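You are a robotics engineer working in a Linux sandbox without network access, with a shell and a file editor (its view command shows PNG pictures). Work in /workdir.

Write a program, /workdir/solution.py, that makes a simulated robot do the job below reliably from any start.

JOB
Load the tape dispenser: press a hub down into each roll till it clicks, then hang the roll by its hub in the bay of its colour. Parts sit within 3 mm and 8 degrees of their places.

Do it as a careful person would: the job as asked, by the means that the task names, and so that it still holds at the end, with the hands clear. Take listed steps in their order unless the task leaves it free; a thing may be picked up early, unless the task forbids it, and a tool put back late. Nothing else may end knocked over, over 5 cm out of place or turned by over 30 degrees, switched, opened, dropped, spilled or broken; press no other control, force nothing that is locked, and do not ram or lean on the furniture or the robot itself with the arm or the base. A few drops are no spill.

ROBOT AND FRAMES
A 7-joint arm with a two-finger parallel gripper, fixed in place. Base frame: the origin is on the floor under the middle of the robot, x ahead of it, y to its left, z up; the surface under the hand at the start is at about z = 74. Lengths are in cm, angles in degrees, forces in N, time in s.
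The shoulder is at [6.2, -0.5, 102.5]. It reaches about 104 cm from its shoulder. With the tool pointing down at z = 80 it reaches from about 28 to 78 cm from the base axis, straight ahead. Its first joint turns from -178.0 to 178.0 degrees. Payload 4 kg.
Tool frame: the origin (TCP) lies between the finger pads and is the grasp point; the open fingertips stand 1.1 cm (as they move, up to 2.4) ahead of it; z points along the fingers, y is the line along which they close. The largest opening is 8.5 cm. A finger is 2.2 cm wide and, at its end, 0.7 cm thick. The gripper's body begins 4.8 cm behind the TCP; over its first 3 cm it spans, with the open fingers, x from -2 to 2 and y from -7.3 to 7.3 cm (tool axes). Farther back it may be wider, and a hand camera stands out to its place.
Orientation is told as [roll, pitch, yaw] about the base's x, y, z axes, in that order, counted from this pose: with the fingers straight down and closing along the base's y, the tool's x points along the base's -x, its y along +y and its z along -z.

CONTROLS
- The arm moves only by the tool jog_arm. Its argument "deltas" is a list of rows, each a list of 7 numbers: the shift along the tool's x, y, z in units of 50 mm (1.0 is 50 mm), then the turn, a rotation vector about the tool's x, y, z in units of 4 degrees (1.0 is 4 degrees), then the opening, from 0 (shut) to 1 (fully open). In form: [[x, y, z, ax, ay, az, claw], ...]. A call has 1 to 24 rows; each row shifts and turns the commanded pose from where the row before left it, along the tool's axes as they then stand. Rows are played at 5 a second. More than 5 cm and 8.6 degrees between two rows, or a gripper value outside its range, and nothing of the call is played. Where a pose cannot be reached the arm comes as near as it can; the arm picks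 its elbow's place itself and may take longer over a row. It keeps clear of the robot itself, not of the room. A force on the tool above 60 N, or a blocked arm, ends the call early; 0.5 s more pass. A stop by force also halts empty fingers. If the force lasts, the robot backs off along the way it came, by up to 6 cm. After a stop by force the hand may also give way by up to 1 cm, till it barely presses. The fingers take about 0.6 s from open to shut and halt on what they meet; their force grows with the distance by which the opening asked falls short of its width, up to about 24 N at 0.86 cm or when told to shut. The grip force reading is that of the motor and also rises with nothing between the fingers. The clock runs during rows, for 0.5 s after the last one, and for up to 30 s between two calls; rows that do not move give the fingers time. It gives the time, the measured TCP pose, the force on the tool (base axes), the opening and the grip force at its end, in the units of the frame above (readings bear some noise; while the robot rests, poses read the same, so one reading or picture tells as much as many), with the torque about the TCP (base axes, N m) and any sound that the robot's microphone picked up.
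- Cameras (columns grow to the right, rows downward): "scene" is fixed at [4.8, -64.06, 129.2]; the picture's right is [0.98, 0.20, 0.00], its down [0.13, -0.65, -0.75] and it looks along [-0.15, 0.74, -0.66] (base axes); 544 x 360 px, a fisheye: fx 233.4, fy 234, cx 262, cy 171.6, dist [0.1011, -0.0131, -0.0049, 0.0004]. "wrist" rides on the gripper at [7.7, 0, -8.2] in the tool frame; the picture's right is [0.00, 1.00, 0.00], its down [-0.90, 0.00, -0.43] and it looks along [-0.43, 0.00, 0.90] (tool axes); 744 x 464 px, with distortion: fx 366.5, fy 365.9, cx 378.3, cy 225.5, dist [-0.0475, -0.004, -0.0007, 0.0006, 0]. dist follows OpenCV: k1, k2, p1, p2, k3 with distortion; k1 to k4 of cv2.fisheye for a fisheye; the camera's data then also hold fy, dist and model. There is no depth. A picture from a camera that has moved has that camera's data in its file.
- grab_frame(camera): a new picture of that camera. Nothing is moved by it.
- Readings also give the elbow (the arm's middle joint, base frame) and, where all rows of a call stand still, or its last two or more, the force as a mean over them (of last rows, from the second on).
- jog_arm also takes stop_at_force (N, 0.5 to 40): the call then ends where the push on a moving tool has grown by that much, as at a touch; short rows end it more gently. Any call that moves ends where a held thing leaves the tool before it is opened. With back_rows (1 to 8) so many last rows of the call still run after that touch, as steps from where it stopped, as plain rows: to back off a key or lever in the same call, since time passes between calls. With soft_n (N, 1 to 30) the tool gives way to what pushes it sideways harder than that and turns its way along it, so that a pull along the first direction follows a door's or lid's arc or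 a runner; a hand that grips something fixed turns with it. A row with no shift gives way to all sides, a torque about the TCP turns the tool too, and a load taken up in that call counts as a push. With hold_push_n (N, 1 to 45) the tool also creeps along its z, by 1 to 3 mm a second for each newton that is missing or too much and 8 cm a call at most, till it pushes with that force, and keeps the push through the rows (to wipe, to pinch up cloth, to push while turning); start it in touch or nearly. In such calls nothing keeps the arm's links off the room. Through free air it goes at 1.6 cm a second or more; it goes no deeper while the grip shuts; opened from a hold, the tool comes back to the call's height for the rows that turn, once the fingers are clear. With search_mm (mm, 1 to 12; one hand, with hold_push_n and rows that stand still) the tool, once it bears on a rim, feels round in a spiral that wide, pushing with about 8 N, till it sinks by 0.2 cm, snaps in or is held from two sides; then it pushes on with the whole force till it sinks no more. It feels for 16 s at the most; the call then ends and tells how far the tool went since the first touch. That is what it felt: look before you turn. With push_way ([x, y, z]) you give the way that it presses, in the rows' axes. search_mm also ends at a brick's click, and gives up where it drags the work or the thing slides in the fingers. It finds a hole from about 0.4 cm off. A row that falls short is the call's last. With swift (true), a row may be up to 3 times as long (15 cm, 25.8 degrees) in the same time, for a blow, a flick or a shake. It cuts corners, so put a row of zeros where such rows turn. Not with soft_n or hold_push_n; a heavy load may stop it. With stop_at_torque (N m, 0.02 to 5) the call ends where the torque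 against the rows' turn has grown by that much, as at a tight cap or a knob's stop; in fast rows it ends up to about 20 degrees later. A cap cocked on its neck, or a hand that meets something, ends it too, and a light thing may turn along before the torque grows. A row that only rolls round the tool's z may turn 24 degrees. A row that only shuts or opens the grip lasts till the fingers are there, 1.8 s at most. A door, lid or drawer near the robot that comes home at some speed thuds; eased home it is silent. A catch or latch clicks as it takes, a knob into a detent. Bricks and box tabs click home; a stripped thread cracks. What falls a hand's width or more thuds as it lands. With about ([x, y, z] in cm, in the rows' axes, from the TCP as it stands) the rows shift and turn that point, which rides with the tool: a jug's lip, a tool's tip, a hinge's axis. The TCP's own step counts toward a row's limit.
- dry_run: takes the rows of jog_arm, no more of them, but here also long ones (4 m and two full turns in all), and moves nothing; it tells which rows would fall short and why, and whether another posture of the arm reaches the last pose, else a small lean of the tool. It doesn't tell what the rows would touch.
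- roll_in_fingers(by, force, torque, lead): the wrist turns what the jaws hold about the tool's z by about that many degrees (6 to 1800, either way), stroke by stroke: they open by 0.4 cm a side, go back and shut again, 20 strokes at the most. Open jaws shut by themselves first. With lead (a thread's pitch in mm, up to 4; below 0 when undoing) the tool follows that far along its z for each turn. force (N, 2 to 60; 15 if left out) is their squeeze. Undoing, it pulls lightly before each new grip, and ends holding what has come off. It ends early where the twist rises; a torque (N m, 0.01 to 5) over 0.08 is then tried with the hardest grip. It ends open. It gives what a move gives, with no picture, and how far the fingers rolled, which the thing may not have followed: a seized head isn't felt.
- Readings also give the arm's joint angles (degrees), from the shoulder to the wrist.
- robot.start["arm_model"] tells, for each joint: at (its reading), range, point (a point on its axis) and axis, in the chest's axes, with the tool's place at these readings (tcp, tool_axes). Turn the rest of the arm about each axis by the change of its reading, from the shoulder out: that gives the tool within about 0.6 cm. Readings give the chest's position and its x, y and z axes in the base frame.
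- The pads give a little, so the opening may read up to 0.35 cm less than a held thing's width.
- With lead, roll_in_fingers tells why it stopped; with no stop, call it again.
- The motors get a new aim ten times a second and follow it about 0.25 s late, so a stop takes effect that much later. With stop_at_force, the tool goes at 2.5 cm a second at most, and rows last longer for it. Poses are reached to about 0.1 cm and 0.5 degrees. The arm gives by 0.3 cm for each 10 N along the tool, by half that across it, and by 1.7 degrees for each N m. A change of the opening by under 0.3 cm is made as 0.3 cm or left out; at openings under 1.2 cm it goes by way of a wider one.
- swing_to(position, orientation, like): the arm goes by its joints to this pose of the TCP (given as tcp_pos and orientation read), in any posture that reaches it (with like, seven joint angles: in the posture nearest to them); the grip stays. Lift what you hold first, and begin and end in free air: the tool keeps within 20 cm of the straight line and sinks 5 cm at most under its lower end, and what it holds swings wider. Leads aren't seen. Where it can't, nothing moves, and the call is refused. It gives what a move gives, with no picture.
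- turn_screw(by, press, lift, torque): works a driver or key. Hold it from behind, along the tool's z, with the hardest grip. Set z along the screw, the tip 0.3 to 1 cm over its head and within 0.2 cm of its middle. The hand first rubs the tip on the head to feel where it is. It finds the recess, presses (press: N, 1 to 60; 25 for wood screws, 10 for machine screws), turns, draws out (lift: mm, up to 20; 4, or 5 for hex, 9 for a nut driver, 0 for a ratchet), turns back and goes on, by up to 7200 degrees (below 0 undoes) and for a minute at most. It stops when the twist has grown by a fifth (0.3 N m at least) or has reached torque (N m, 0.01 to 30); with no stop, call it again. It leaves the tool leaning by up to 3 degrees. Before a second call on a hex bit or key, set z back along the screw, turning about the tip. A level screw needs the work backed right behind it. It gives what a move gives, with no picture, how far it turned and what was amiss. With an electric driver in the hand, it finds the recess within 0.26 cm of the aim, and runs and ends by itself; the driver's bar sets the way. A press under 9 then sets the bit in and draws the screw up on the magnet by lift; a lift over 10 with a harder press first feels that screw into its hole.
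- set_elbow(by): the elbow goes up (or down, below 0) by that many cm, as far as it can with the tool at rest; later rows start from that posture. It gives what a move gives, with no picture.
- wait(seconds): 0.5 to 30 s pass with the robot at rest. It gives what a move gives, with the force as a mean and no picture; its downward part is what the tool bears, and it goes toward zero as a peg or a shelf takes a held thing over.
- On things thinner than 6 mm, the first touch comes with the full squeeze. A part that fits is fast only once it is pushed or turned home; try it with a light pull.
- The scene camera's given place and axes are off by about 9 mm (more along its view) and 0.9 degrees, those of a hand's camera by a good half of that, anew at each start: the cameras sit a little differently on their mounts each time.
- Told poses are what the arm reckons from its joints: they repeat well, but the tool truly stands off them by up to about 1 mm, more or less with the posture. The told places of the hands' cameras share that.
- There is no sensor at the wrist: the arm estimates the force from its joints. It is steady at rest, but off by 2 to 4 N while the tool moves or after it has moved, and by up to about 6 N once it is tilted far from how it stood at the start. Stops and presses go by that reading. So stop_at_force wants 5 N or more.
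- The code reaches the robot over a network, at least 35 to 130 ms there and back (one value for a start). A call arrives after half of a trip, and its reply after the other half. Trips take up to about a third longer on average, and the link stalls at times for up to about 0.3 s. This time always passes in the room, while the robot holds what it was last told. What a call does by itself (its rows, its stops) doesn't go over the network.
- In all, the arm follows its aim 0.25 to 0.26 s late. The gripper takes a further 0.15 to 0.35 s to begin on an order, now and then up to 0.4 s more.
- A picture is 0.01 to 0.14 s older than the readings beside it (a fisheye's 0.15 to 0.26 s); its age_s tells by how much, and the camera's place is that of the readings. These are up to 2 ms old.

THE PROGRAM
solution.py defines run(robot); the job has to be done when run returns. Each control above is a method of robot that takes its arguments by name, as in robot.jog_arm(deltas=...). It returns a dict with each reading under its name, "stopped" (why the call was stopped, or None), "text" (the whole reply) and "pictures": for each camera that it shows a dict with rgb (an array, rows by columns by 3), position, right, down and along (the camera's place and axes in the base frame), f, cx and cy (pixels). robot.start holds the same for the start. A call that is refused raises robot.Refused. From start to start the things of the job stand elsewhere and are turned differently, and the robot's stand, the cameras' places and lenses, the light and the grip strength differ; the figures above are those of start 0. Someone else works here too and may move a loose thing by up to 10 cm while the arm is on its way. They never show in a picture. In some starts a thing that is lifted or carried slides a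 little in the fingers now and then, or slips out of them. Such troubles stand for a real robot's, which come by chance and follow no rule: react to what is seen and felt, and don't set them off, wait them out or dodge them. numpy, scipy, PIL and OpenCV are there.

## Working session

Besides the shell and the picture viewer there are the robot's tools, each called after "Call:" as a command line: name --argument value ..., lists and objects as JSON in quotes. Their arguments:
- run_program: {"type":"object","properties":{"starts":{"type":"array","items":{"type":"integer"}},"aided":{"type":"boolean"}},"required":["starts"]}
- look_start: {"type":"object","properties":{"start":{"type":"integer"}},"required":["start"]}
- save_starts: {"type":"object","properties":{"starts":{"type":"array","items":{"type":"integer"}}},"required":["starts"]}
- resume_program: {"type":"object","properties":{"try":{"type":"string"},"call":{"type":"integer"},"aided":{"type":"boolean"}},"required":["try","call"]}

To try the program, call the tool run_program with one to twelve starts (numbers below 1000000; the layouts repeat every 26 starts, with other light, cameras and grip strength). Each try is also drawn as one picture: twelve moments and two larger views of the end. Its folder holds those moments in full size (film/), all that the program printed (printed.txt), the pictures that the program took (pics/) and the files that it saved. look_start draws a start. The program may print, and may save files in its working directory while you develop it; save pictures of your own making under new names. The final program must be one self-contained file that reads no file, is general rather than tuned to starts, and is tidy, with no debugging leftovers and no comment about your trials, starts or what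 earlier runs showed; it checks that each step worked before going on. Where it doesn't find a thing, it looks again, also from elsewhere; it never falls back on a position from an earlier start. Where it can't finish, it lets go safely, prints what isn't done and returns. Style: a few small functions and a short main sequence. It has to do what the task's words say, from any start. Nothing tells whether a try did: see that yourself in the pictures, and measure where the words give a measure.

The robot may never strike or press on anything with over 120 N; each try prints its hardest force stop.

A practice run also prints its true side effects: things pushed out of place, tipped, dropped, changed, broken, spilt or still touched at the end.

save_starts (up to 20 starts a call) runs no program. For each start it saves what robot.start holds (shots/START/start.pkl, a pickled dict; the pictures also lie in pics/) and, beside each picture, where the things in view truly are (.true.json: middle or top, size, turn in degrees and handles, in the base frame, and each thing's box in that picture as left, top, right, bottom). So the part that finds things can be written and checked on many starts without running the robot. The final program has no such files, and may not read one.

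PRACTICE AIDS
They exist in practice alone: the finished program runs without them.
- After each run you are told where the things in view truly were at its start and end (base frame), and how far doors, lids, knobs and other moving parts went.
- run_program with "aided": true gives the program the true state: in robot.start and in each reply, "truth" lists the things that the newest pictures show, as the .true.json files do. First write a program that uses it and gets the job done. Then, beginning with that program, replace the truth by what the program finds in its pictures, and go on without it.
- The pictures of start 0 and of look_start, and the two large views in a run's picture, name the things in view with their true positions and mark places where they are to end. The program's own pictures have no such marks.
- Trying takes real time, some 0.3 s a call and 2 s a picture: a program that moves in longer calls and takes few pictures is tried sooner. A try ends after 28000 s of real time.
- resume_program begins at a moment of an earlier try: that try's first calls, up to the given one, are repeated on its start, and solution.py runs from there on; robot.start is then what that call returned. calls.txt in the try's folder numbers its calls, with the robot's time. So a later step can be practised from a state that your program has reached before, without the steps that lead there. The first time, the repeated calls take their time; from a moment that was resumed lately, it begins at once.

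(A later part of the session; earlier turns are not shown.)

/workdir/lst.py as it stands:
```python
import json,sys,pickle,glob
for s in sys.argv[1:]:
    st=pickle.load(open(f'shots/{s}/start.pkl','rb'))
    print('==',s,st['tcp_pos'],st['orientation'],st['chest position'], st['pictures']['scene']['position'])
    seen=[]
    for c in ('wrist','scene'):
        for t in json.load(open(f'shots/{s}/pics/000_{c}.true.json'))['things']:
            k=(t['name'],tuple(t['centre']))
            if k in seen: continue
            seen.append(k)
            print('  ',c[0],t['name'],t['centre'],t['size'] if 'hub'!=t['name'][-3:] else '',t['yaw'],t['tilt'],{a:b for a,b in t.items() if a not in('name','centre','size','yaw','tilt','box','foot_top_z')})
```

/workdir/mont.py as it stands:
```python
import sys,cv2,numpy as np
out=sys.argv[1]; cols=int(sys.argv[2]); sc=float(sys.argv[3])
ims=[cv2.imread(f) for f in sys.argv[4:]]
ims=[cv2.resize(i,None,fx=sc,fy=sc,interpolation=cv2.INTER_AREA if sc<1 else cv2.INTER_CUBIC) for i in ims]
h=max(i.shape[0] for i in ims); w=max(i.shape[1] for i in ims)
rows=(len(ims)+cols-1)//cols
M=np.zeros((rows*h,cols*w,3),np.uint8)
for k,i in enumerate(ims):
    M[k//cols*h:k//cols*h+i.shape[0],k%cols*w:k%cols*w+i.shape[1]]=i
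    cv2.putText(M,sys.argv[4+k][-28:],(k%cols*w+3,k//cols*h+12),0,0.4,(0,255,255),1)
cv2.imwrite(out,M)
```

View /tmp/m.png

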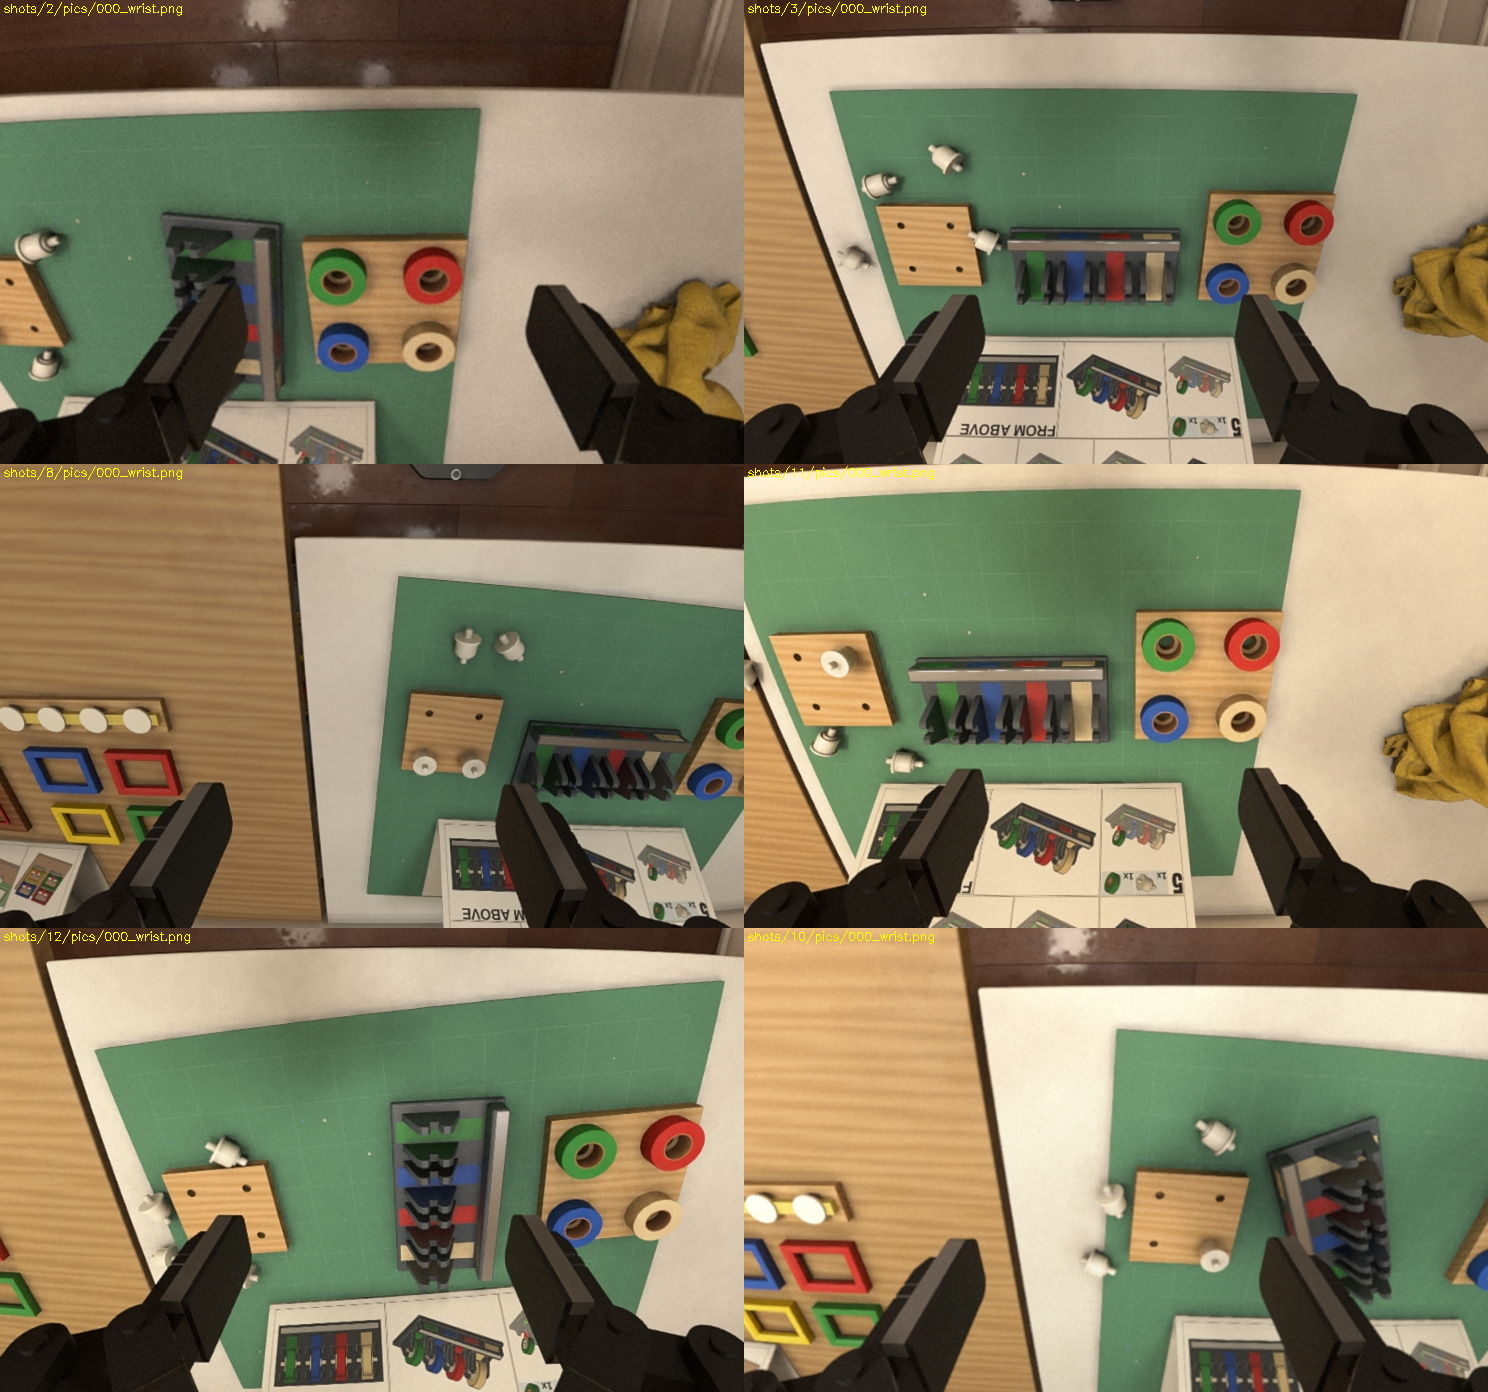

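```bash
cd /workdir; mkdir -p dev; sed -i "s/t\['size'\] if/t.get('size') if/; s/t\['yaw'\],t\['tilt'\]/t.get('yaw'),t.get('tilt')/; s/tuple(t\['centre'\])/tuple(t.get('centre',[]))/; s/,t\['centre'\],/,t.get('centre'),/" lst.py
python3 lst.py 21 22 23 24 25 26 27 52 | grep -v -e sticky -e leaflet -e 'red tape' -e 'blue tape' -e 'cream tape' | cut -c1-130
cat > dev/base.py <<'E'
import numpy as np, cv2, pickle, json
from scipy.spatial.transform import Rotation as Rot
DOWN = np.diag([-1., 1., -1.])
def rot(o): return Rot.from_euler('xyz', o, degrees=True).as_matrix() @ DOWN
def eul(R): return Rot.from_matrix(R @ DOWN).as_euler('xyz', degrees=True)
def rv(v): return Rot.from_rotvec(np.radians(v)).as_matrix()
CAM_P = np.array([7.7, 0, -8.2]); CAM_A = np.array([-.431, 0, .902])
class Arm:
    def __init__(s, robot):
        s.r = robot; s.last = robot.start; s.claw = min(1., robot.start['gripper_width'] / 8.5); s.n = 0
    @property
    def p(s): return np.array(s.last['tcp_pos'])
    @property
    def R(s): return rot(s.last['orientation'])
    def rows(s, p0, R0, p, R, step=4.5, turn=8.):
        w = Rot.from_matrix(R0.T @ R).as_rotvec(degrees=True); d = np.array(p) - p0
        n = max(1, int(np.ceil(max(np.linalg.norm(d) / step, np.linalg.norm(w) / turn))))
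        out = []; Rc = R0
        for i in range(n):
            out.append([*(Rc.T @ d / n / 5), *(w / n / 4), s.claw]); Rc = Rc @ rv(w / n)
        return [[float(x) for x in r] for r in out]
    def go(s, p, R=None, step=4.5, turn=8., **kw):
        R = s.R if R is None else R
        rows = s.rows(s.p, s.R, p, R, step, turn)
        for i in range(0, len(rows), 24):
            s.last = s.r.jog_arm(deltas=rows[i:i + 24], **kw)
            if s.last['stopped']: print('STOPPED', s.last['text']); break
        print('go', np.round(p, 2), np.round(eul(R), 1), '->', s.last['tcp_pos'], s.last['orientation'], s.last['force'], s.last['joint angles'])
    def grip(s, w):
        s.claw = w / 8.5
        s.last = s.r.jog_arm(deltas=[[0, 0, 0, 0, 0, 0, s.claw]])
        print('grip', w, s.last['gripper_width'], s.last['grasp_force'], s.last['force'])
    def snap(s, name, cam='wrist'):
        r = s.r.grab_frame(camera=cam)
        d = dict(r['pictures'][cam]); d['truth'] = r.get('truth'); d['tcp'] = s.last['tcp_pos']; d['ori'] = s.last['orientation']; d['width'] = s.last['gripper_width']
        pickle.dump(d, open(f'{name}.pkl', 'wb'))
        return d
    def look(s, target, dist, yaw=0, pitch=0):
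        R = rv([0, 0, yaw]) @ rv([0, pitch, 0]) @ DOWN
        s.go(np.array(target) - R @ (CAM_A * dist + CAM_P), R)
E
cat > dev/e1.py <<'E'
def run(robot):
    a = Arm(robot)
    print(robot.start.keys()); print(robot.start['truth'])
    a.look([82.6, 13.4, 88], 38, 0, -35); a.snap('leaf')
    print(a.last['text']); print(a.last.keys())
    a.look([60.2, 13.2, 77], 24, 0, 25); a.snap('d0')
    a.look([60.2, 13.2, 77], 20, 0, 0); a.snap('d1')
    a.look([60.2, 13.2, 77], 22, 90, -20); a.snap('d2')
    a.look([60.2, 6.2, 77], 18, 90, -20); a.snap('d3')
    a.look([56.8, 35.6, 77], 18, 0, 25); a.snap('r0')
    a.look([56.8, 35.6, 77], 18, 0, -10); a.snap('r1')
    a.look([56.8, -5.6, 85], 20, 0, 0)
    a.look([53.8, -5.6, 77], 15, 0, -20); a.snap('h0')
    a.look([65.6, -12.5, 76], 16, 0, 10); a.snap('h1')
    a.look([68.8, -2.7, 76], 16, 0, 10); a.snap('h2')
E
cat dev/base.py dev/e1.py > solution.py
```

```text
== 21 [45.87, 3.49, 107.68] [0.0, -0.1, -0.1] [0.02, 0.0, 102.47] [ 23.03  64.96 145.29]
   w tape dispenser [70.5, 13.1, 77.1] [22.6, 11.8, 5.1] -90.0 0 {}
   w green tape roll [62.7, 31.0, 77.1] [5.6, 5.6, 1.9] -90.0 0 {}
   w tape hub [60.1, -14.5, 76.2]  -127.0 96 {}
   w tape hub [59.2, -19.3, 75.3]  20.0 81 {}
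   w tape hub [69.6, -0.1, 75.9]  117.0 81 {}
   w tape hub [71.2, -25.5, 75.3]  -25.0 90 {}
   w hub block [67.4, -8.9, 75.3] [12.0, 12.0, 1.4] -90.0 0 {}
== 22 [54.36, -1.92, 100.31] [0.0, -0.1, 0.0] [0.02, 0.01, 102.49] [ 40.69  49.03 129.58]
   w tape dispenser [67.9, 6.3, 77.1] [22.6, 11.8, 5.1] 167.0 0 {}
   w green tape roll [64.3, 19.9, 77.1] [5.6, 5.6, 1.9] -91.0 0 {}
   w tape hub [60.1, -11.4, 75.9]  170.0 81 {}
   w tape hub [58.1, -27.1, 75.9]  -106.0 81 {}
   w tape hub [76.0, -17.4, 75.9]  -120.0 81 {}
   w tape hub [75.3, -24.8, 76.3]  26.0 96 {}
   w hub block [68.0, -20.1, 75.3] [12.0, 12.0, 1.4] -91.0 0 {}
   w green craft board [76.5, 1.7, 74.3] [62.0, 56.0, 0.6] -91.0 0 {}
   w roll block [69.0, 24.4, 75.4] [16.0, 16.0, 1.6] -91.0 0 {}
== 23 [45.78, 27.15, 106.4] [0.0, 0.0, 0.1] [0.01, 0.01, 102.48] [ 40.04 -48.72 130.07]
   w tape dispenser [71.5, 5.6, 77.1] [22.6, 11.8, 5.1] -38.0 0 {}
   w green tape roll [64.4, 25.9, 77.1] [5.6, 5.6, 1.9] -88.0 0 {}
   w tape hub [55.8, -6.7, 75.9]  -57.0 81 {}
   w tape hub [59.2, -17.4, 75.9]  6.0 81 {}
   w tape hub [73.6, -10.4, 77.2]  -88.0 0 {}
   w tape hub [69.6, -21.9, 75.9]  -123.0 81 {}
   w roll block [68.8, 30.7, 75.4] [16.0, 16.0, 1.6] -88.0 0 {}
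== 24 [43.14, 15.86, 102.6] [0.0, 0.0, 0.0] [0.01, -0.01, 102.49] [ 40.79  49.95 145.05]
   w tape dispenser [73.6, 10.3, 77.1] [22.6, 11.8, 5.1] -95.0 0 {}
   w green tape roll [67.5, 28.8, 77.1] [5.6, 5.6, 1.9] -95.0 0 {}
   w tape hub [60.1, -5.5, 75.9]  173.0 81 {}
   w tape hub [67.2, -23.1, 75.3]  -24.0 81 {}
   w tape hub [77.5, -5.7, 75.9]  -6.0 81 {}
   w tape hub [73.4, -27.2, 75.3]  -103.0 81 {}
   w roll block [72.5, 33.0, 75.4] [16.0, 16.0, 1.6] -95.0 0 {}
== 25 [55.5, -6.04, 99.64] [0.0, 0.0, 0.0] [-0.02, 0.01, 102.48] [ 40.23  63.76 145.86]
   w tape dispenser [60.9, 14.6, 77.1] [22.6, 11.8, 5.1] 76.0 0 {}
   w green tape roll [52.4, 31.7, 77.1] [5.6, 5.6, 1.9] -89.0 0 {}
   w tape hub [54.8, -0.5, 76.0]  117.0 77 {}
   w tape hub [68.6, -22.7, 75.3]  -1.0 81 {}
   w tape hub [65.4, -5.2, 76.0]  107.0 80 {}
   w tape hub [68.1, -14.9, 75.9]  -58.0 81 {}
   w hub block [57.6, -8.2, 75.3] [12.0, 12.0, 1.4] -89.0 0 {}
   w green craft board [65.3, 13.9, 74.3] [62.0, 56.0, 0.6] -89.0 0 {}
== 26 [33.33, 26.41, 108.03] [0.0, -0.1, 0.2] [0.0, 0.01, 102.47] [  6.25 -49.87 129.81]
   w tape dispenser [69.0, 8.4, 77.1] [22.6, 11.8, 5.1] -170.0 0 {}
   w green tape roll [62.8, 30.7, 77.1] [5.6, 5.6, 1.9] -86.0 0 {}
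   w tape hub [63.3, -1.7, 76.3]  116.0 95 {}
   w tape hub [59.4, -14.5, 75.9]  -50.0 81 {}
   w tape hub [78.8, 0.6, 75.9]  -82.0 81 {}
   w tape hub [78.1, -10.6, 75.9]  -123.0 81 {}
== 27 [47.77, -4.19, 100.44] [-0.1, 0.0, 0.0] [-0.0, 0.0, 102.48] [ 40.74 -64.85 145.02]
   w tape dispenser [68.3, 0.6, 77.1] [22.6, 11.8, 5.1] -172.0 0 {}
   w green tape roll [62.8, 24.3, 77.1] [5.6, 5.6, 1.9] -91.0 0 {}
   w tape hub [57.3, -14.4, 75.9]  -55.0 81 {}
   w tape hub [59.8, -31.1, 75.3]  -126.0 81 {}
   w tape hub [70.1, -12.5, 77.2]  -91.0 0 {}
   w tape hub [76.2, -29.2, 75.3]  -47.0 81 {}
   w hub block [66.7, -15.7, 75.3] [12.0, 12.0, 1.4] -91.0 0 {}
   w green craft board [75.1, 6.1, 74.3] [62.0, 56.0, 0.6] -91.0 0 {}
== 52 [41.53, 26.26, 101.61] [0.0, -0.1, 0.0] [-0.01, 0.0, 102.47] [ 41.03  49.59 145.4 ]
   w tape dispenser [69.0, 8.4, 77.1] [22.6, 11.8, 5.1] -170.0 0 {}
   w green tape roll [62.8, 30.6, 77.1] [5.6, 5.6, 1.9] -86.0 0 {}
   w tape hub [63.3, -1.7, 76.3]  116.0 95 {}
   w tape hub [59.4, -14.5, 75.9]  -50.0 81 {}
   w tape hub [78.8, 0.6, 75.9]  -82.0 81 {}
   w tape hub [78.1, -10.6, 75.9]  -123.0 81 {}
   w roll block [67.1, 35.5, 75.4] [16.0, 16.0, 1.6] -86.0 0 {}
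```

Call:
run_program --starts '[11]' --aided true

```text
start 11: the program ran to its end; ended at 25 s after 21 calls; force stops 0; side effects: none; picture: runs/004_start11/film.png
truly, at the start (base frame, cm): tape dispenser middle [60.2, 13.2, 77.1], turned -90.0 degrees; cream tape roll middle [61.4, 40.3, 77.1], turned -90.0 degrees; red tape roll middle [52.2, 40.2, 77.1], turned -90.0 degrees; blue tape roll middle [61.4, 31.1, 77.1], turned -90.0 degrees; green tape roll middle [52.2, 31.0, 77.1], turned -90.0 degrees; tape hub middle [53.8, -5.6, 77.2], turned -90.0 degrees; tape hub middle [56.4, -21.5, 75.3], turned -101.0 degrees; tape hub middle [68.8, -2.7, 75.9], turned 24.0 degrees; tape hub middle [65.6, -12.5, 75.9], turned 69.0 degrees; roll block middle [56.8, 35.6, 75.4], turned -90.0 degrees; green craft board middle [65.0, 13.2, 74.3], turned -90.0 degrees; dispenser leaflet middle [82.6, 13.4, 87.9], turned -90.0 degrees
truly, at the end (base frame, cm): tape dispenser middle [60.2, 13.2, 77.1], turned -90.0 degrees; cream tape roll middle [61.4, 40.3, 77.1], turned -90.0 degrees; blue tape roll middle [61.4, 31.1, 77.1], turned -90.0 degrees; tape hub middle [53.8, -5.6, 77.2], turned -90.0 degrees; tape hub middle [56.4, -21.5, 75.3], turned -101.0 degrees; tape hub middle [68.8, -2.7, 75.9], turned 24.0 degrees; tape hub middle [65.6, -12.5, 75.9], turned 69.0 degrees; hub block middle [57.2, -8.9, 75.3], turned -90.0 degrees; green craft board middle [65.0, 13.2, 74.3], turned -90.0 degrees; dispenser leaflet middle [82.6, 13.4, 87.9], turned -90.0 degrees; roll block middle [56.8, 35.6, 75.4], turned -90.0 degrees; red mini frame middle [66.9, -46.5, 74.7], turned -90.0 degrees
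een craft board', 'centre': [65.0, 13.2, 74.3], 'size': [62.0, 56.0, 0.6], 'yaw': -90.0, 'tilt': 0, 'foot_top_z': [74.0, 74.6]}, {'name': 'dispenser leaflet', 'centre': [82.6, 13.4, 87.9], 'size': [42.0, 19.3, 26.5], 'yaw': -90.0, 'tilt': 0, 'foot_top_z': [74.6, 101.1]}]
go [ 60.53  13.4  104.38] [  0. -35.   0.] -> [60.53, 13.38, 104.44] [0.1, -34.9, 0.0] [0.1, 1.2, 0.0] [7.5, 15.6, -15.6, 99.9, 28.6, 35.0, 139.5]
time: 1.6
tcp_pos: [60.53, 13.38, 104.44]
orientation: [0.1, -34.9, 0.0]
force: [0.1, 1.2, 0.0]
moment: [0.04, 0.09, -0.31]
gripper_width: 8.52
grasp_force: 0.0
joint angles: [7.5, 15.6, -15.6, 99.9, 28.6, 35.0, 139.5]
elbow: [17.09, 0.91, 143.0]
joints allow a turn about the tool's z of: [360.0, -60.0]
chest position: [-0.01, -0.01, 102.49]
chest axes: [[1.0, 0.0, 0.0], [0.0, 1.0, 0.0], [0.0, 0.0, 1.0]]
dict_keys(['stopped', 'text', 'time', 'tcp_pos', 'orientation', 'force', 'moment', 'gripper_width', 'grasp_force', 'joint angles', 'elbow', "joints allow a turn about the tool's z of", 'chest position', 'chest axes', 'truth', 'pictures'])
go [63.49 13.2  90.31] [ 0. 25.  0.] -> [63.3, 13.15, 90.45] [0.1, 23.7, -0.1] [-1.5, 1.2, -2.1] [9.7, 70.4, -7.0, 16.0, 1.3, 116.8, 166.9]
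go [59.28 13.2  86.84] [0. 0. 0.] -> [59.33, 13.09, 86.78] [-0.3, -0.2, -0.2] [-0.1, 1.3, 2.1] [3.7, 43.3, -18.4, 78.9, 14.8, 60.1, 155.0]
go [60.2   7.54 87.33] [  0. -20.  90.] -> [59.93, 9.79, 87.13] [4.5, -12.5, 53.7] [-0.7, 1.6, 0.5] [-27.1, 90.5, -116.5, 85.1, 89.2, 103.6, 175.7]
go [60.2   3.4  84.53] [  0. -20.  90.] -> [59.89, 9.83, 87.12] [4.4, -12.4, 53.8] [-0.6, 1.3, 0.4] [-27.0, 90.4, -116.4, 85.1, 89.1, 103.6, 175.6]
go [60.14 35.6  84.31] [ 0. 25.  0.] -> [60.15, 32.34, 84.57] [2.6, 20.5, 7.1] [2.0, 0.4, 1.7] [25.7, 82.3, -87.1, 3.5, 75.6, 115.3, 154.3]
go [55.35 35.6  84.9 ] [  0. -10.   0.] -> [55.25, 35.54, 84.88] [-0.4, -10.1, -0.2] [-0.8, 1.5, 0.8] [8.1, 74.4, -86.4, 75.2, 84.1, 89.7, 96.9]
go [55.88 -5.6  94.84] [0. 0. 0.] -> [56.22, -5.5, 94.73] [0.0, 0.0, 0.4] [0.6, 2.8, 0.9] [-41.9, 67.5, -98.1, 81.2, 68.6, 100.8, 137.4]
go [53.14 -5.6  82.43] [  0. -20.   0.] -> [53.14, -5.6, 82.43] [0.3, -19.7, -0.4] [-0.9, 1.5, 1.6] [-54.4, 76.0, -92.5, 117.8, 94.3, 77.0, 113.8]
go [ 67.47 -12.5   82.  ] [ 0. 10.  0.] -> [67.49, -12.51, 82.08] [-0.1, 9.9, 0.2] [-0.7, 1.9, 1.6] [-27.0, 80.0, -82.5, 40.4, 75.6, 102.5, 166.8]
go [70.67 -2.7  82.  ] [ 0. 10.  0.] -> [70.56, -2.61, 81.9] [-0.1, 10.1, 0.3] [1.0, 2.5, -0.5] [-14.3, 80.9, -81.5, 30.6, 75.4, 103.3, 163.9]
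```

```bash
cd /workdir; ls runs/004_start11 runs/004_start11/pics; cat runs/004_start11/calls.txt | cut -c1-200 | head -30; cat > pk.py <<'E'
import sys,pickle,cv2
for f in sys.argv[1:]:
    d=pickle.load(open(f,'rb')); cv2.imwrite(f[:-4]+'_.png',d['rgb'][...,::-1])
E
python3 pk.py runs/004_start11/*.pkl; cd runs/004_start11; python3 ../../mont.py /tmp/m.png 2 1.3 leaf_.png d0_.png d1_.png d2_.png;  python3 ../../mont.py /tmp/m2.png 2 1.3 r0_.png r1_.png h0_.png h1_.png h2_.png
```

```text
runs/004_start11:
calls.txt
d0.pkl
d1.pkl
d2.pkl
d3.pkl
film
film.png
h0.pkl
h1.pkl
h2.pkl
leaf.pkl
pics
printed.txt
r0.pkl
r1.pkl
solution.py

runs/004_start11/pics:
000_scene.json
000_scene.png
000_wrist.json
000_wrist.png
002_wrist.json
002_wrist.png
004_wrist.json
004_wrist.png
007_wrist.json
007_wrist.png
009_wrist.json
009_wrist.png
011_wrist.json
011_wrist.png
014_wrist.json
014_wrist.png
016_wrist.json
016_wrist.png
020_wrist.json
020_wrist.png
022_wrist.json
022_wrist.png
025_wrist.json
025_wrist.png
1 1.6 s jog_arm
2 1.7 s grab_frame
3 4.5 s jog_arm
4 4.6 s grab_frame
5 6.4 s jog_arm
6 6.6 s grab_frame
7 9.5 s jog_arm
8 9.6 s grab_frame
9 10.5 s jog_arm
10 10.6 s grab_frame
11 13.3 s jog_arm
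12 13.5 s grab_frame
13 15.5 s jog_arm
14 15.6 s grab_frame
15 19.0 s jog_arm
16 20.3 s jog_arm
17 20.4 s grab_frame
18 23.3 s jog_arm
19 23.4 s grab_frame
20 24.8 s jog_arm
21 24.9 s grab_frame
```

View /tmp/m.png

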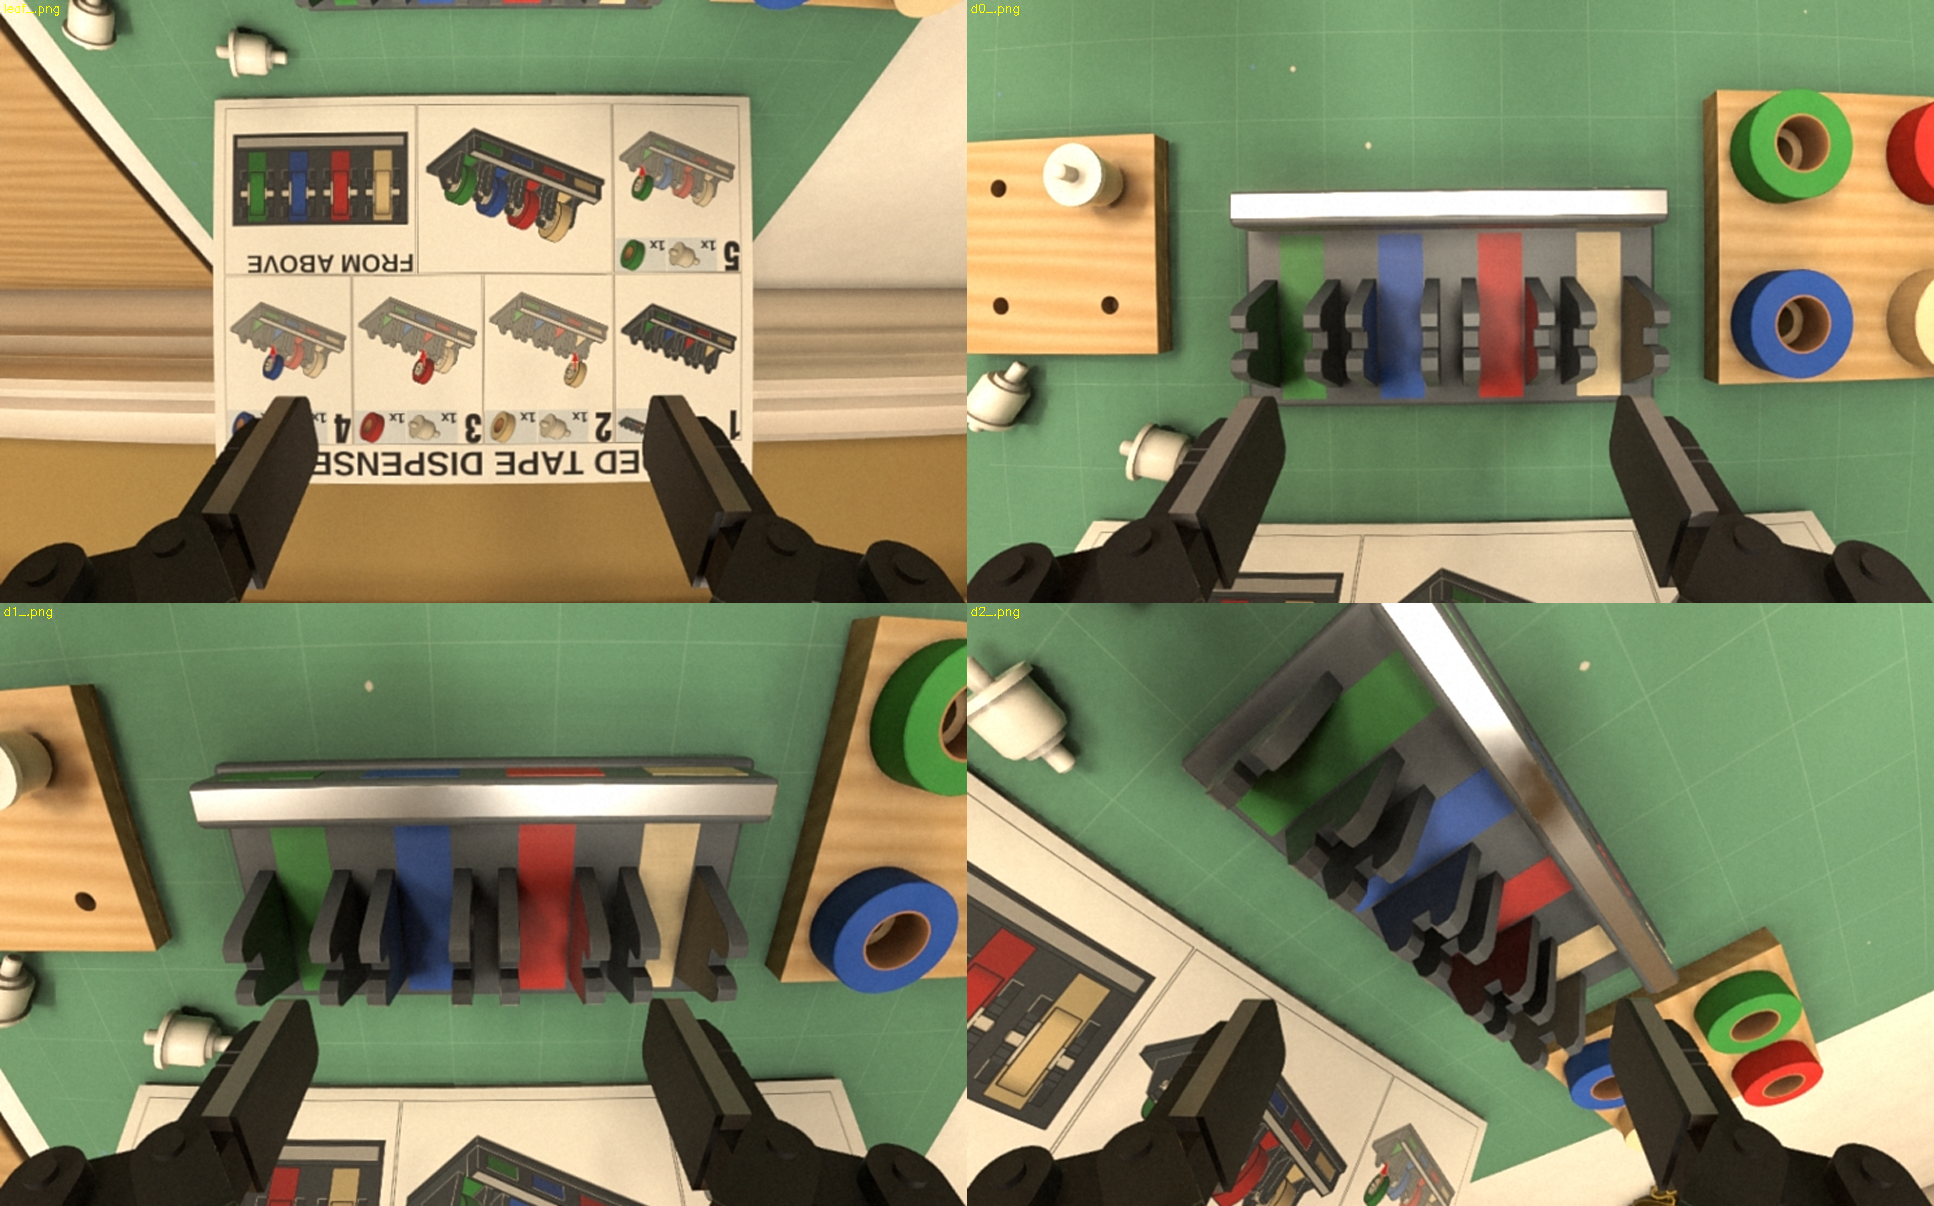

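View /tmp/m2.png

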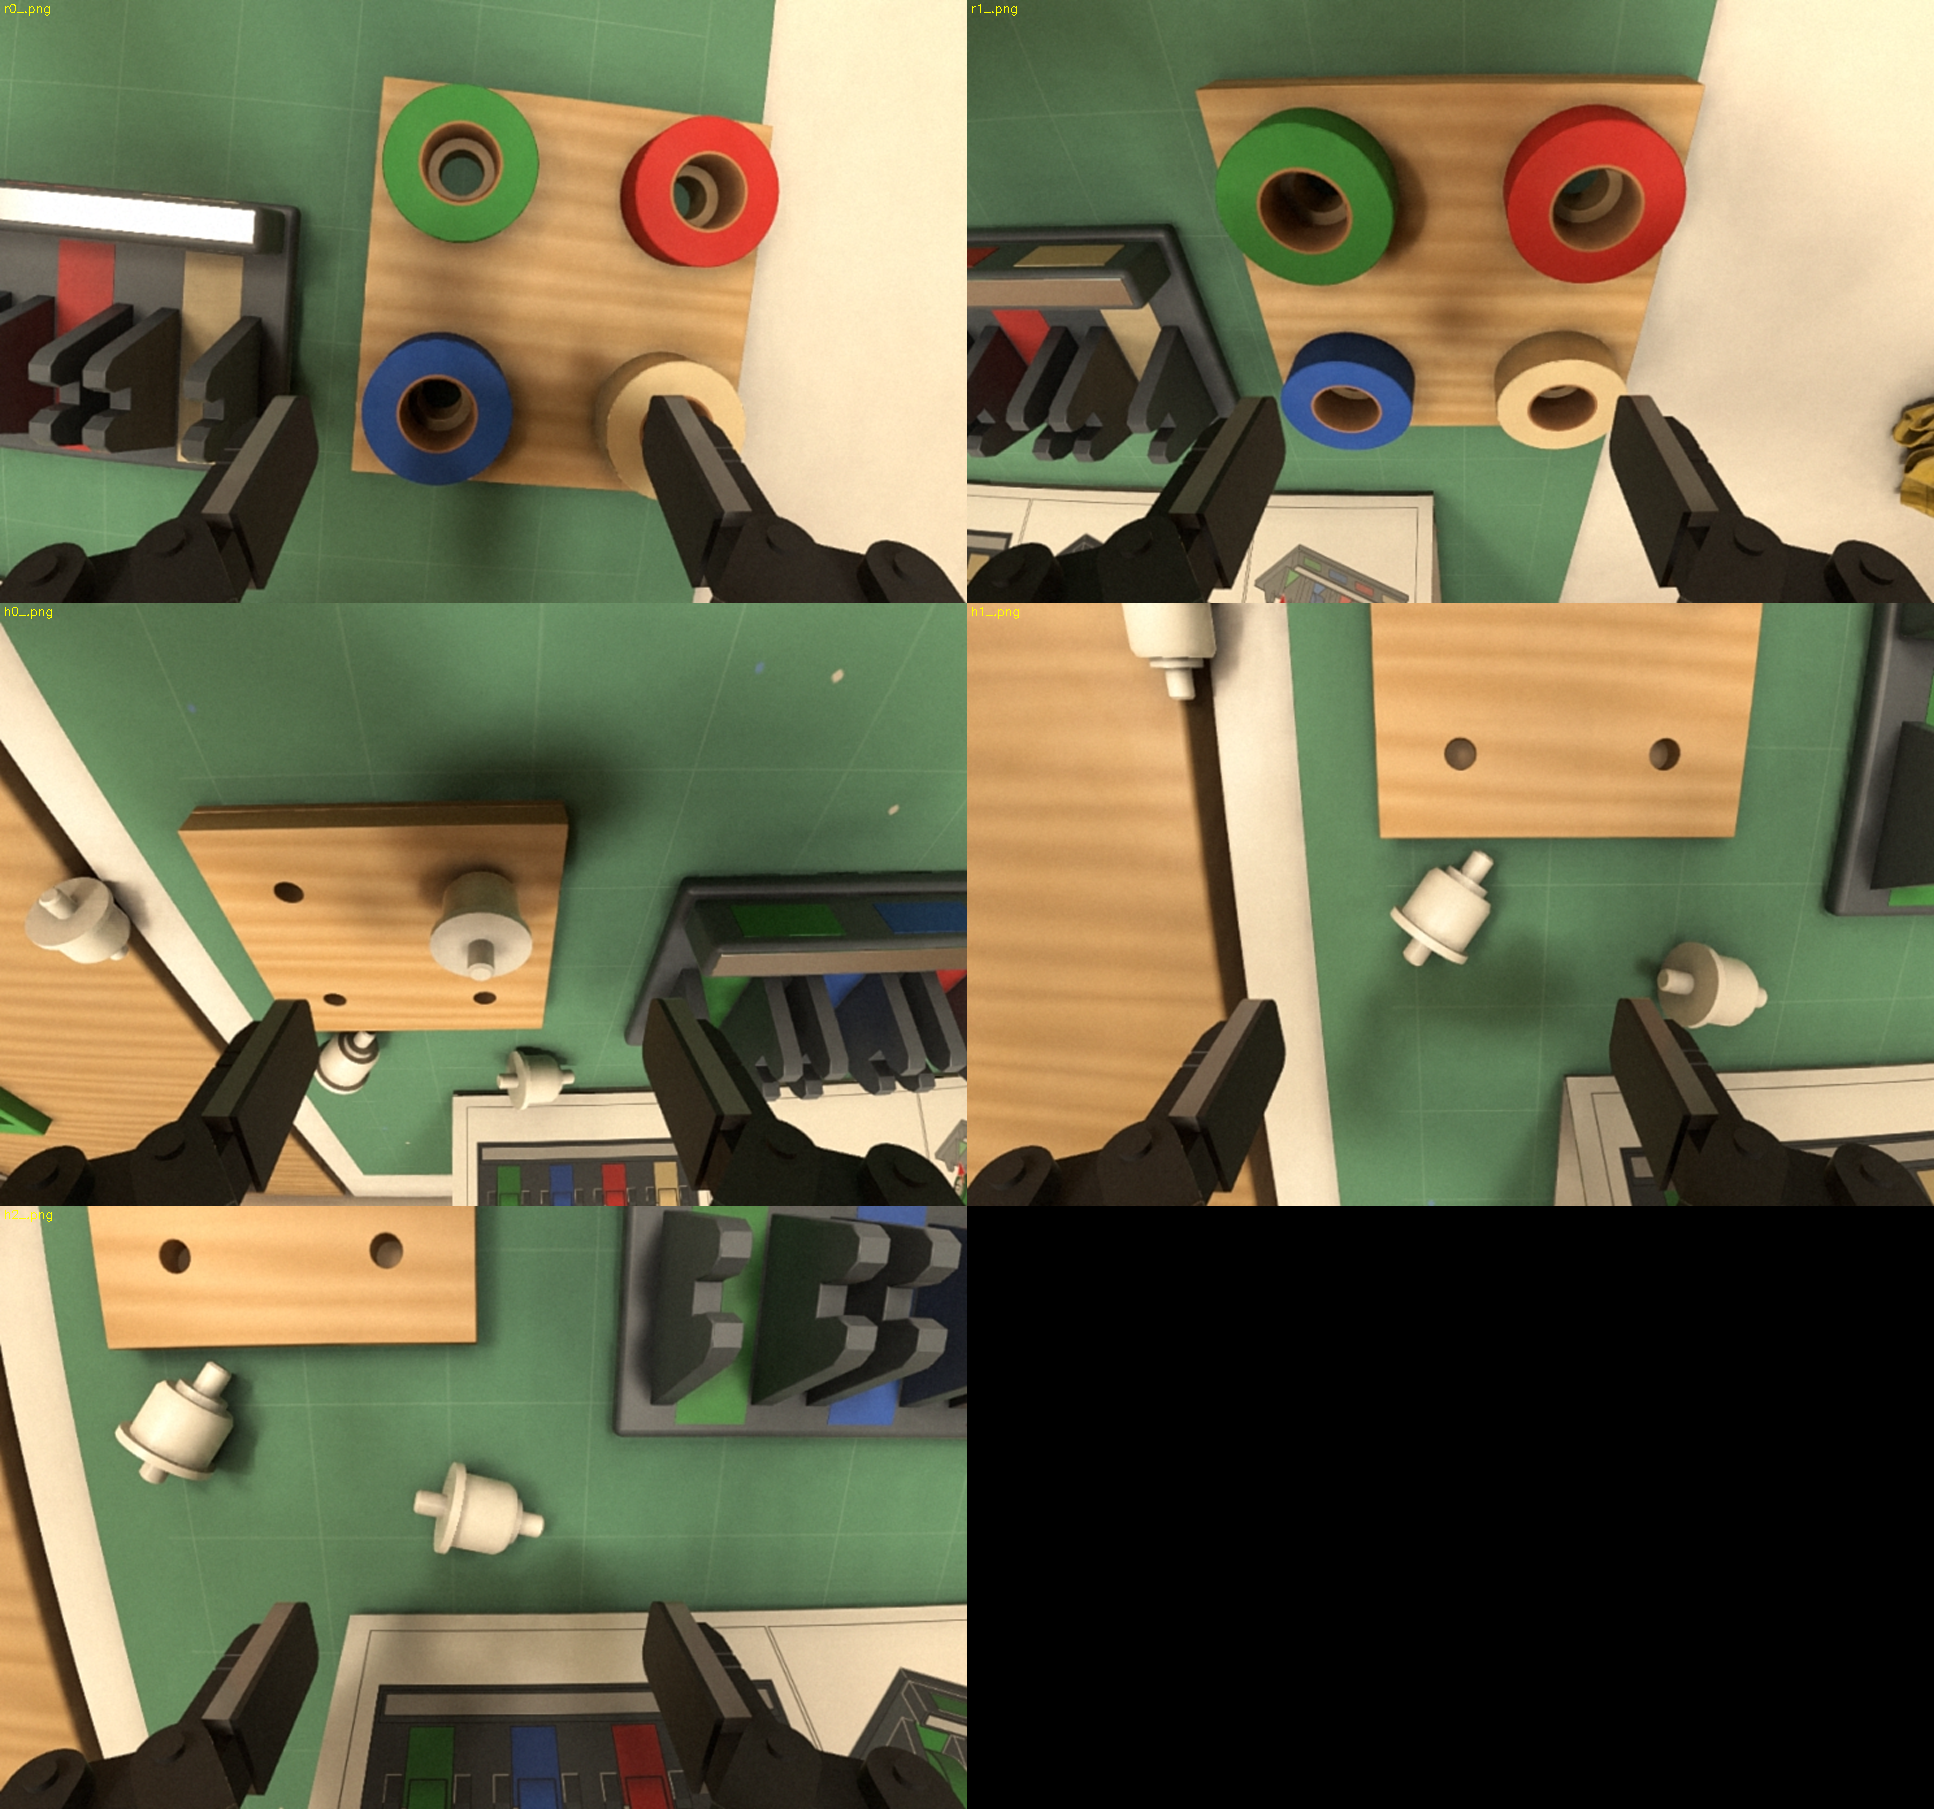

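```bash
cd /workdir/runs/004_start11; python3 -c "
import cv2,numpy as np
a=cv2.imread('leaf_.png')[60:380,160:585][::-1,::-1]
a=cv2.resize(a,None,fx=2.6,fy=2.6,interpolation=cv2.INTER_CUBIC)
b=cv2.imread('h2_.png')[100:290,70:440]
b=cv2.resize(b,None,fx=a.shape[1]/b.shape[1],fy=a.shape[1]/b.shape[1],interpolation=cv2.INTER_CUBIC)
cv2.imwrite('/tmp/m.png',np.vstack([a,b]))"; ls -la film; python3 -c "
import pickle
print(pickle.load(open('h2.pkl','rb'))['truth'])"
```

```text
total 2800
drwxr-xr-x 2 agent agent   4096 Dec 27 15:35 .
drwxr-xr-x 4 agent agent   4096 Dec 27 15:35 ..
-rw-r--r-- 1 agent agent 253452 Jan  1  1970 00_0s.png
-rw-r--r-- 1 agent agent 253452 Jan  1  1970 01_0s.png
-rw-r--r-- 1 agent agent 231718 Jan  1  1970 02_6s.png
-rw-r--r-- 1 agent agent 231718 Jan  1  1970 03_6s.png
-rw-r--r-- 1 agent agent 230062 Jan  1  1970 04_13s.png
-rw-r--r-- 1 agent agent 230062 Jan  1  1970 05_13s.png
-rw-r--r-- 1 agent agent 229961 Jan  1  1970 06_19s.png
-rw-r--r-- 1 agent agent 229961 Jan  1  1970 07_19s.png
-rw-r--r-- 1 agent agent 225421 Jan  1  1970 08_25s.png
-rw-r--r-- 1 agent agent 225421 Jan  1  1970 09_25s.png
-rw-r--r-- 1 agent agent 244519 Jan  1  1970 10_25s.png
-rw-r--r-- 1 agent agent 244519 Jan  1  1970 11_25s.png
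[{'name': 'tape dispenser', 'centre': [60.2, 13.2, 77.1], 'size': [22.6, 11.8, 5.1], 'yaw': -90.0, 'tilt': 0, 'foot_top_z': [74.6, 79.7]}, {'name': 'cream tape roll', 'centre': [61.4, 40.3, 77.1], 'size': [5.6, 5.6, 1.9], 'yaw': -90.0, 'tilt': 0, 'foot_top_z': [76.2, 78.1]}, {'name': 'red tape roll', 'centre': [52.2, 40.2, 77.1], 'size': [5.6, 5.6, 1.9], 'yaw': -90.0, 'tilt': 0, 'foot_top_z': [76.2, 78.1]}, {'name': 'blue tape roll', 'centre': [61.4, 31.1, 77.1], 'size': [5.6, 5.6, 1.9], 'yaw': -90.0, 'tilt': 0, 'foot_top_z': [76.2, 78.1]}, {'name': 'green tape roll', 'centre': [52.2, 31.0, 77.1], 'size': [5.6, 5.6, 1.9], 'yaw': -90.0, 'tilt': 0, 'foot_top_z': [76.2, 78.1]}, {'name': 'tape hub', 'centre': [53.8, -5.6, 77.2], 'size': [3.1, 3.1, 4.5], 'yaw': -90.0, 'tilt': 0, 'foot_top_z': [75.0, 79.5]}, {'name': 'tape hub', 'centre': [56.4, -21.5, 75.3], 'size': [3.1, 3.1, 4.5], 'yaw': -101.0, 'tilt': 79, 'foot_top_z': [72.7, 77.8]}, {'name': 'tape hub', 'centre': [68.8, -2.7, 75.9], 'size': [3.1, 3.1, 4.5], 'yaw': 24.0, 'tilt': 81, 'foot_top_z': [73.8, 78.1]}, {'name': 'tape hub', 'centre': [65.6, -12.5, 75.9], 'size': [3.1, 3.1, 4.5], 'yaw': 69.0, 'tilt': 81, 'foot_top_z': [73.5, 78.4]}, {'name': 'hub block', 'centre': [57.2, -8.9, 75.3], 'size': [12.0, 12.0, 1.4], 'yaw': -90.0, 'tilt': 0, 'foot_top_z': [74.6, 76.0]}, {'name': 'green craft board', 'centre': [65.0, 13.2, 74.3], 'size': [62.0, 56.0, 0.6], 'yaw': -90.0, 'tilt': 0, 'foot_top_z': [74.0, 74.6]}, {'name': 'dispenser leaflet', 'centre': [82.6, 13.4, 87.9], 'size': [42.0, 19.3, 26.5], 'yaw': -90.0, 'tilt': 0, 'foot_top_z': [74.6, 101.1]}, {'name': 'roll block', 'centre': [56.8, 35.6, 75.4], 'size': [16.0, 16.0, 1.6], 'yaw': -90.0, 'tilt': 0, 'foot_top_z': [74.6, 76.2]}, {'name': 'red mini frame', 'centre': [66.9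, -46.5, 74.7], 'size': [9.6, 7.8, 1.4], 'yaw': -90.0, 'tilt': 0, 'foot_top_z': [74.0, 75.4]}]
```

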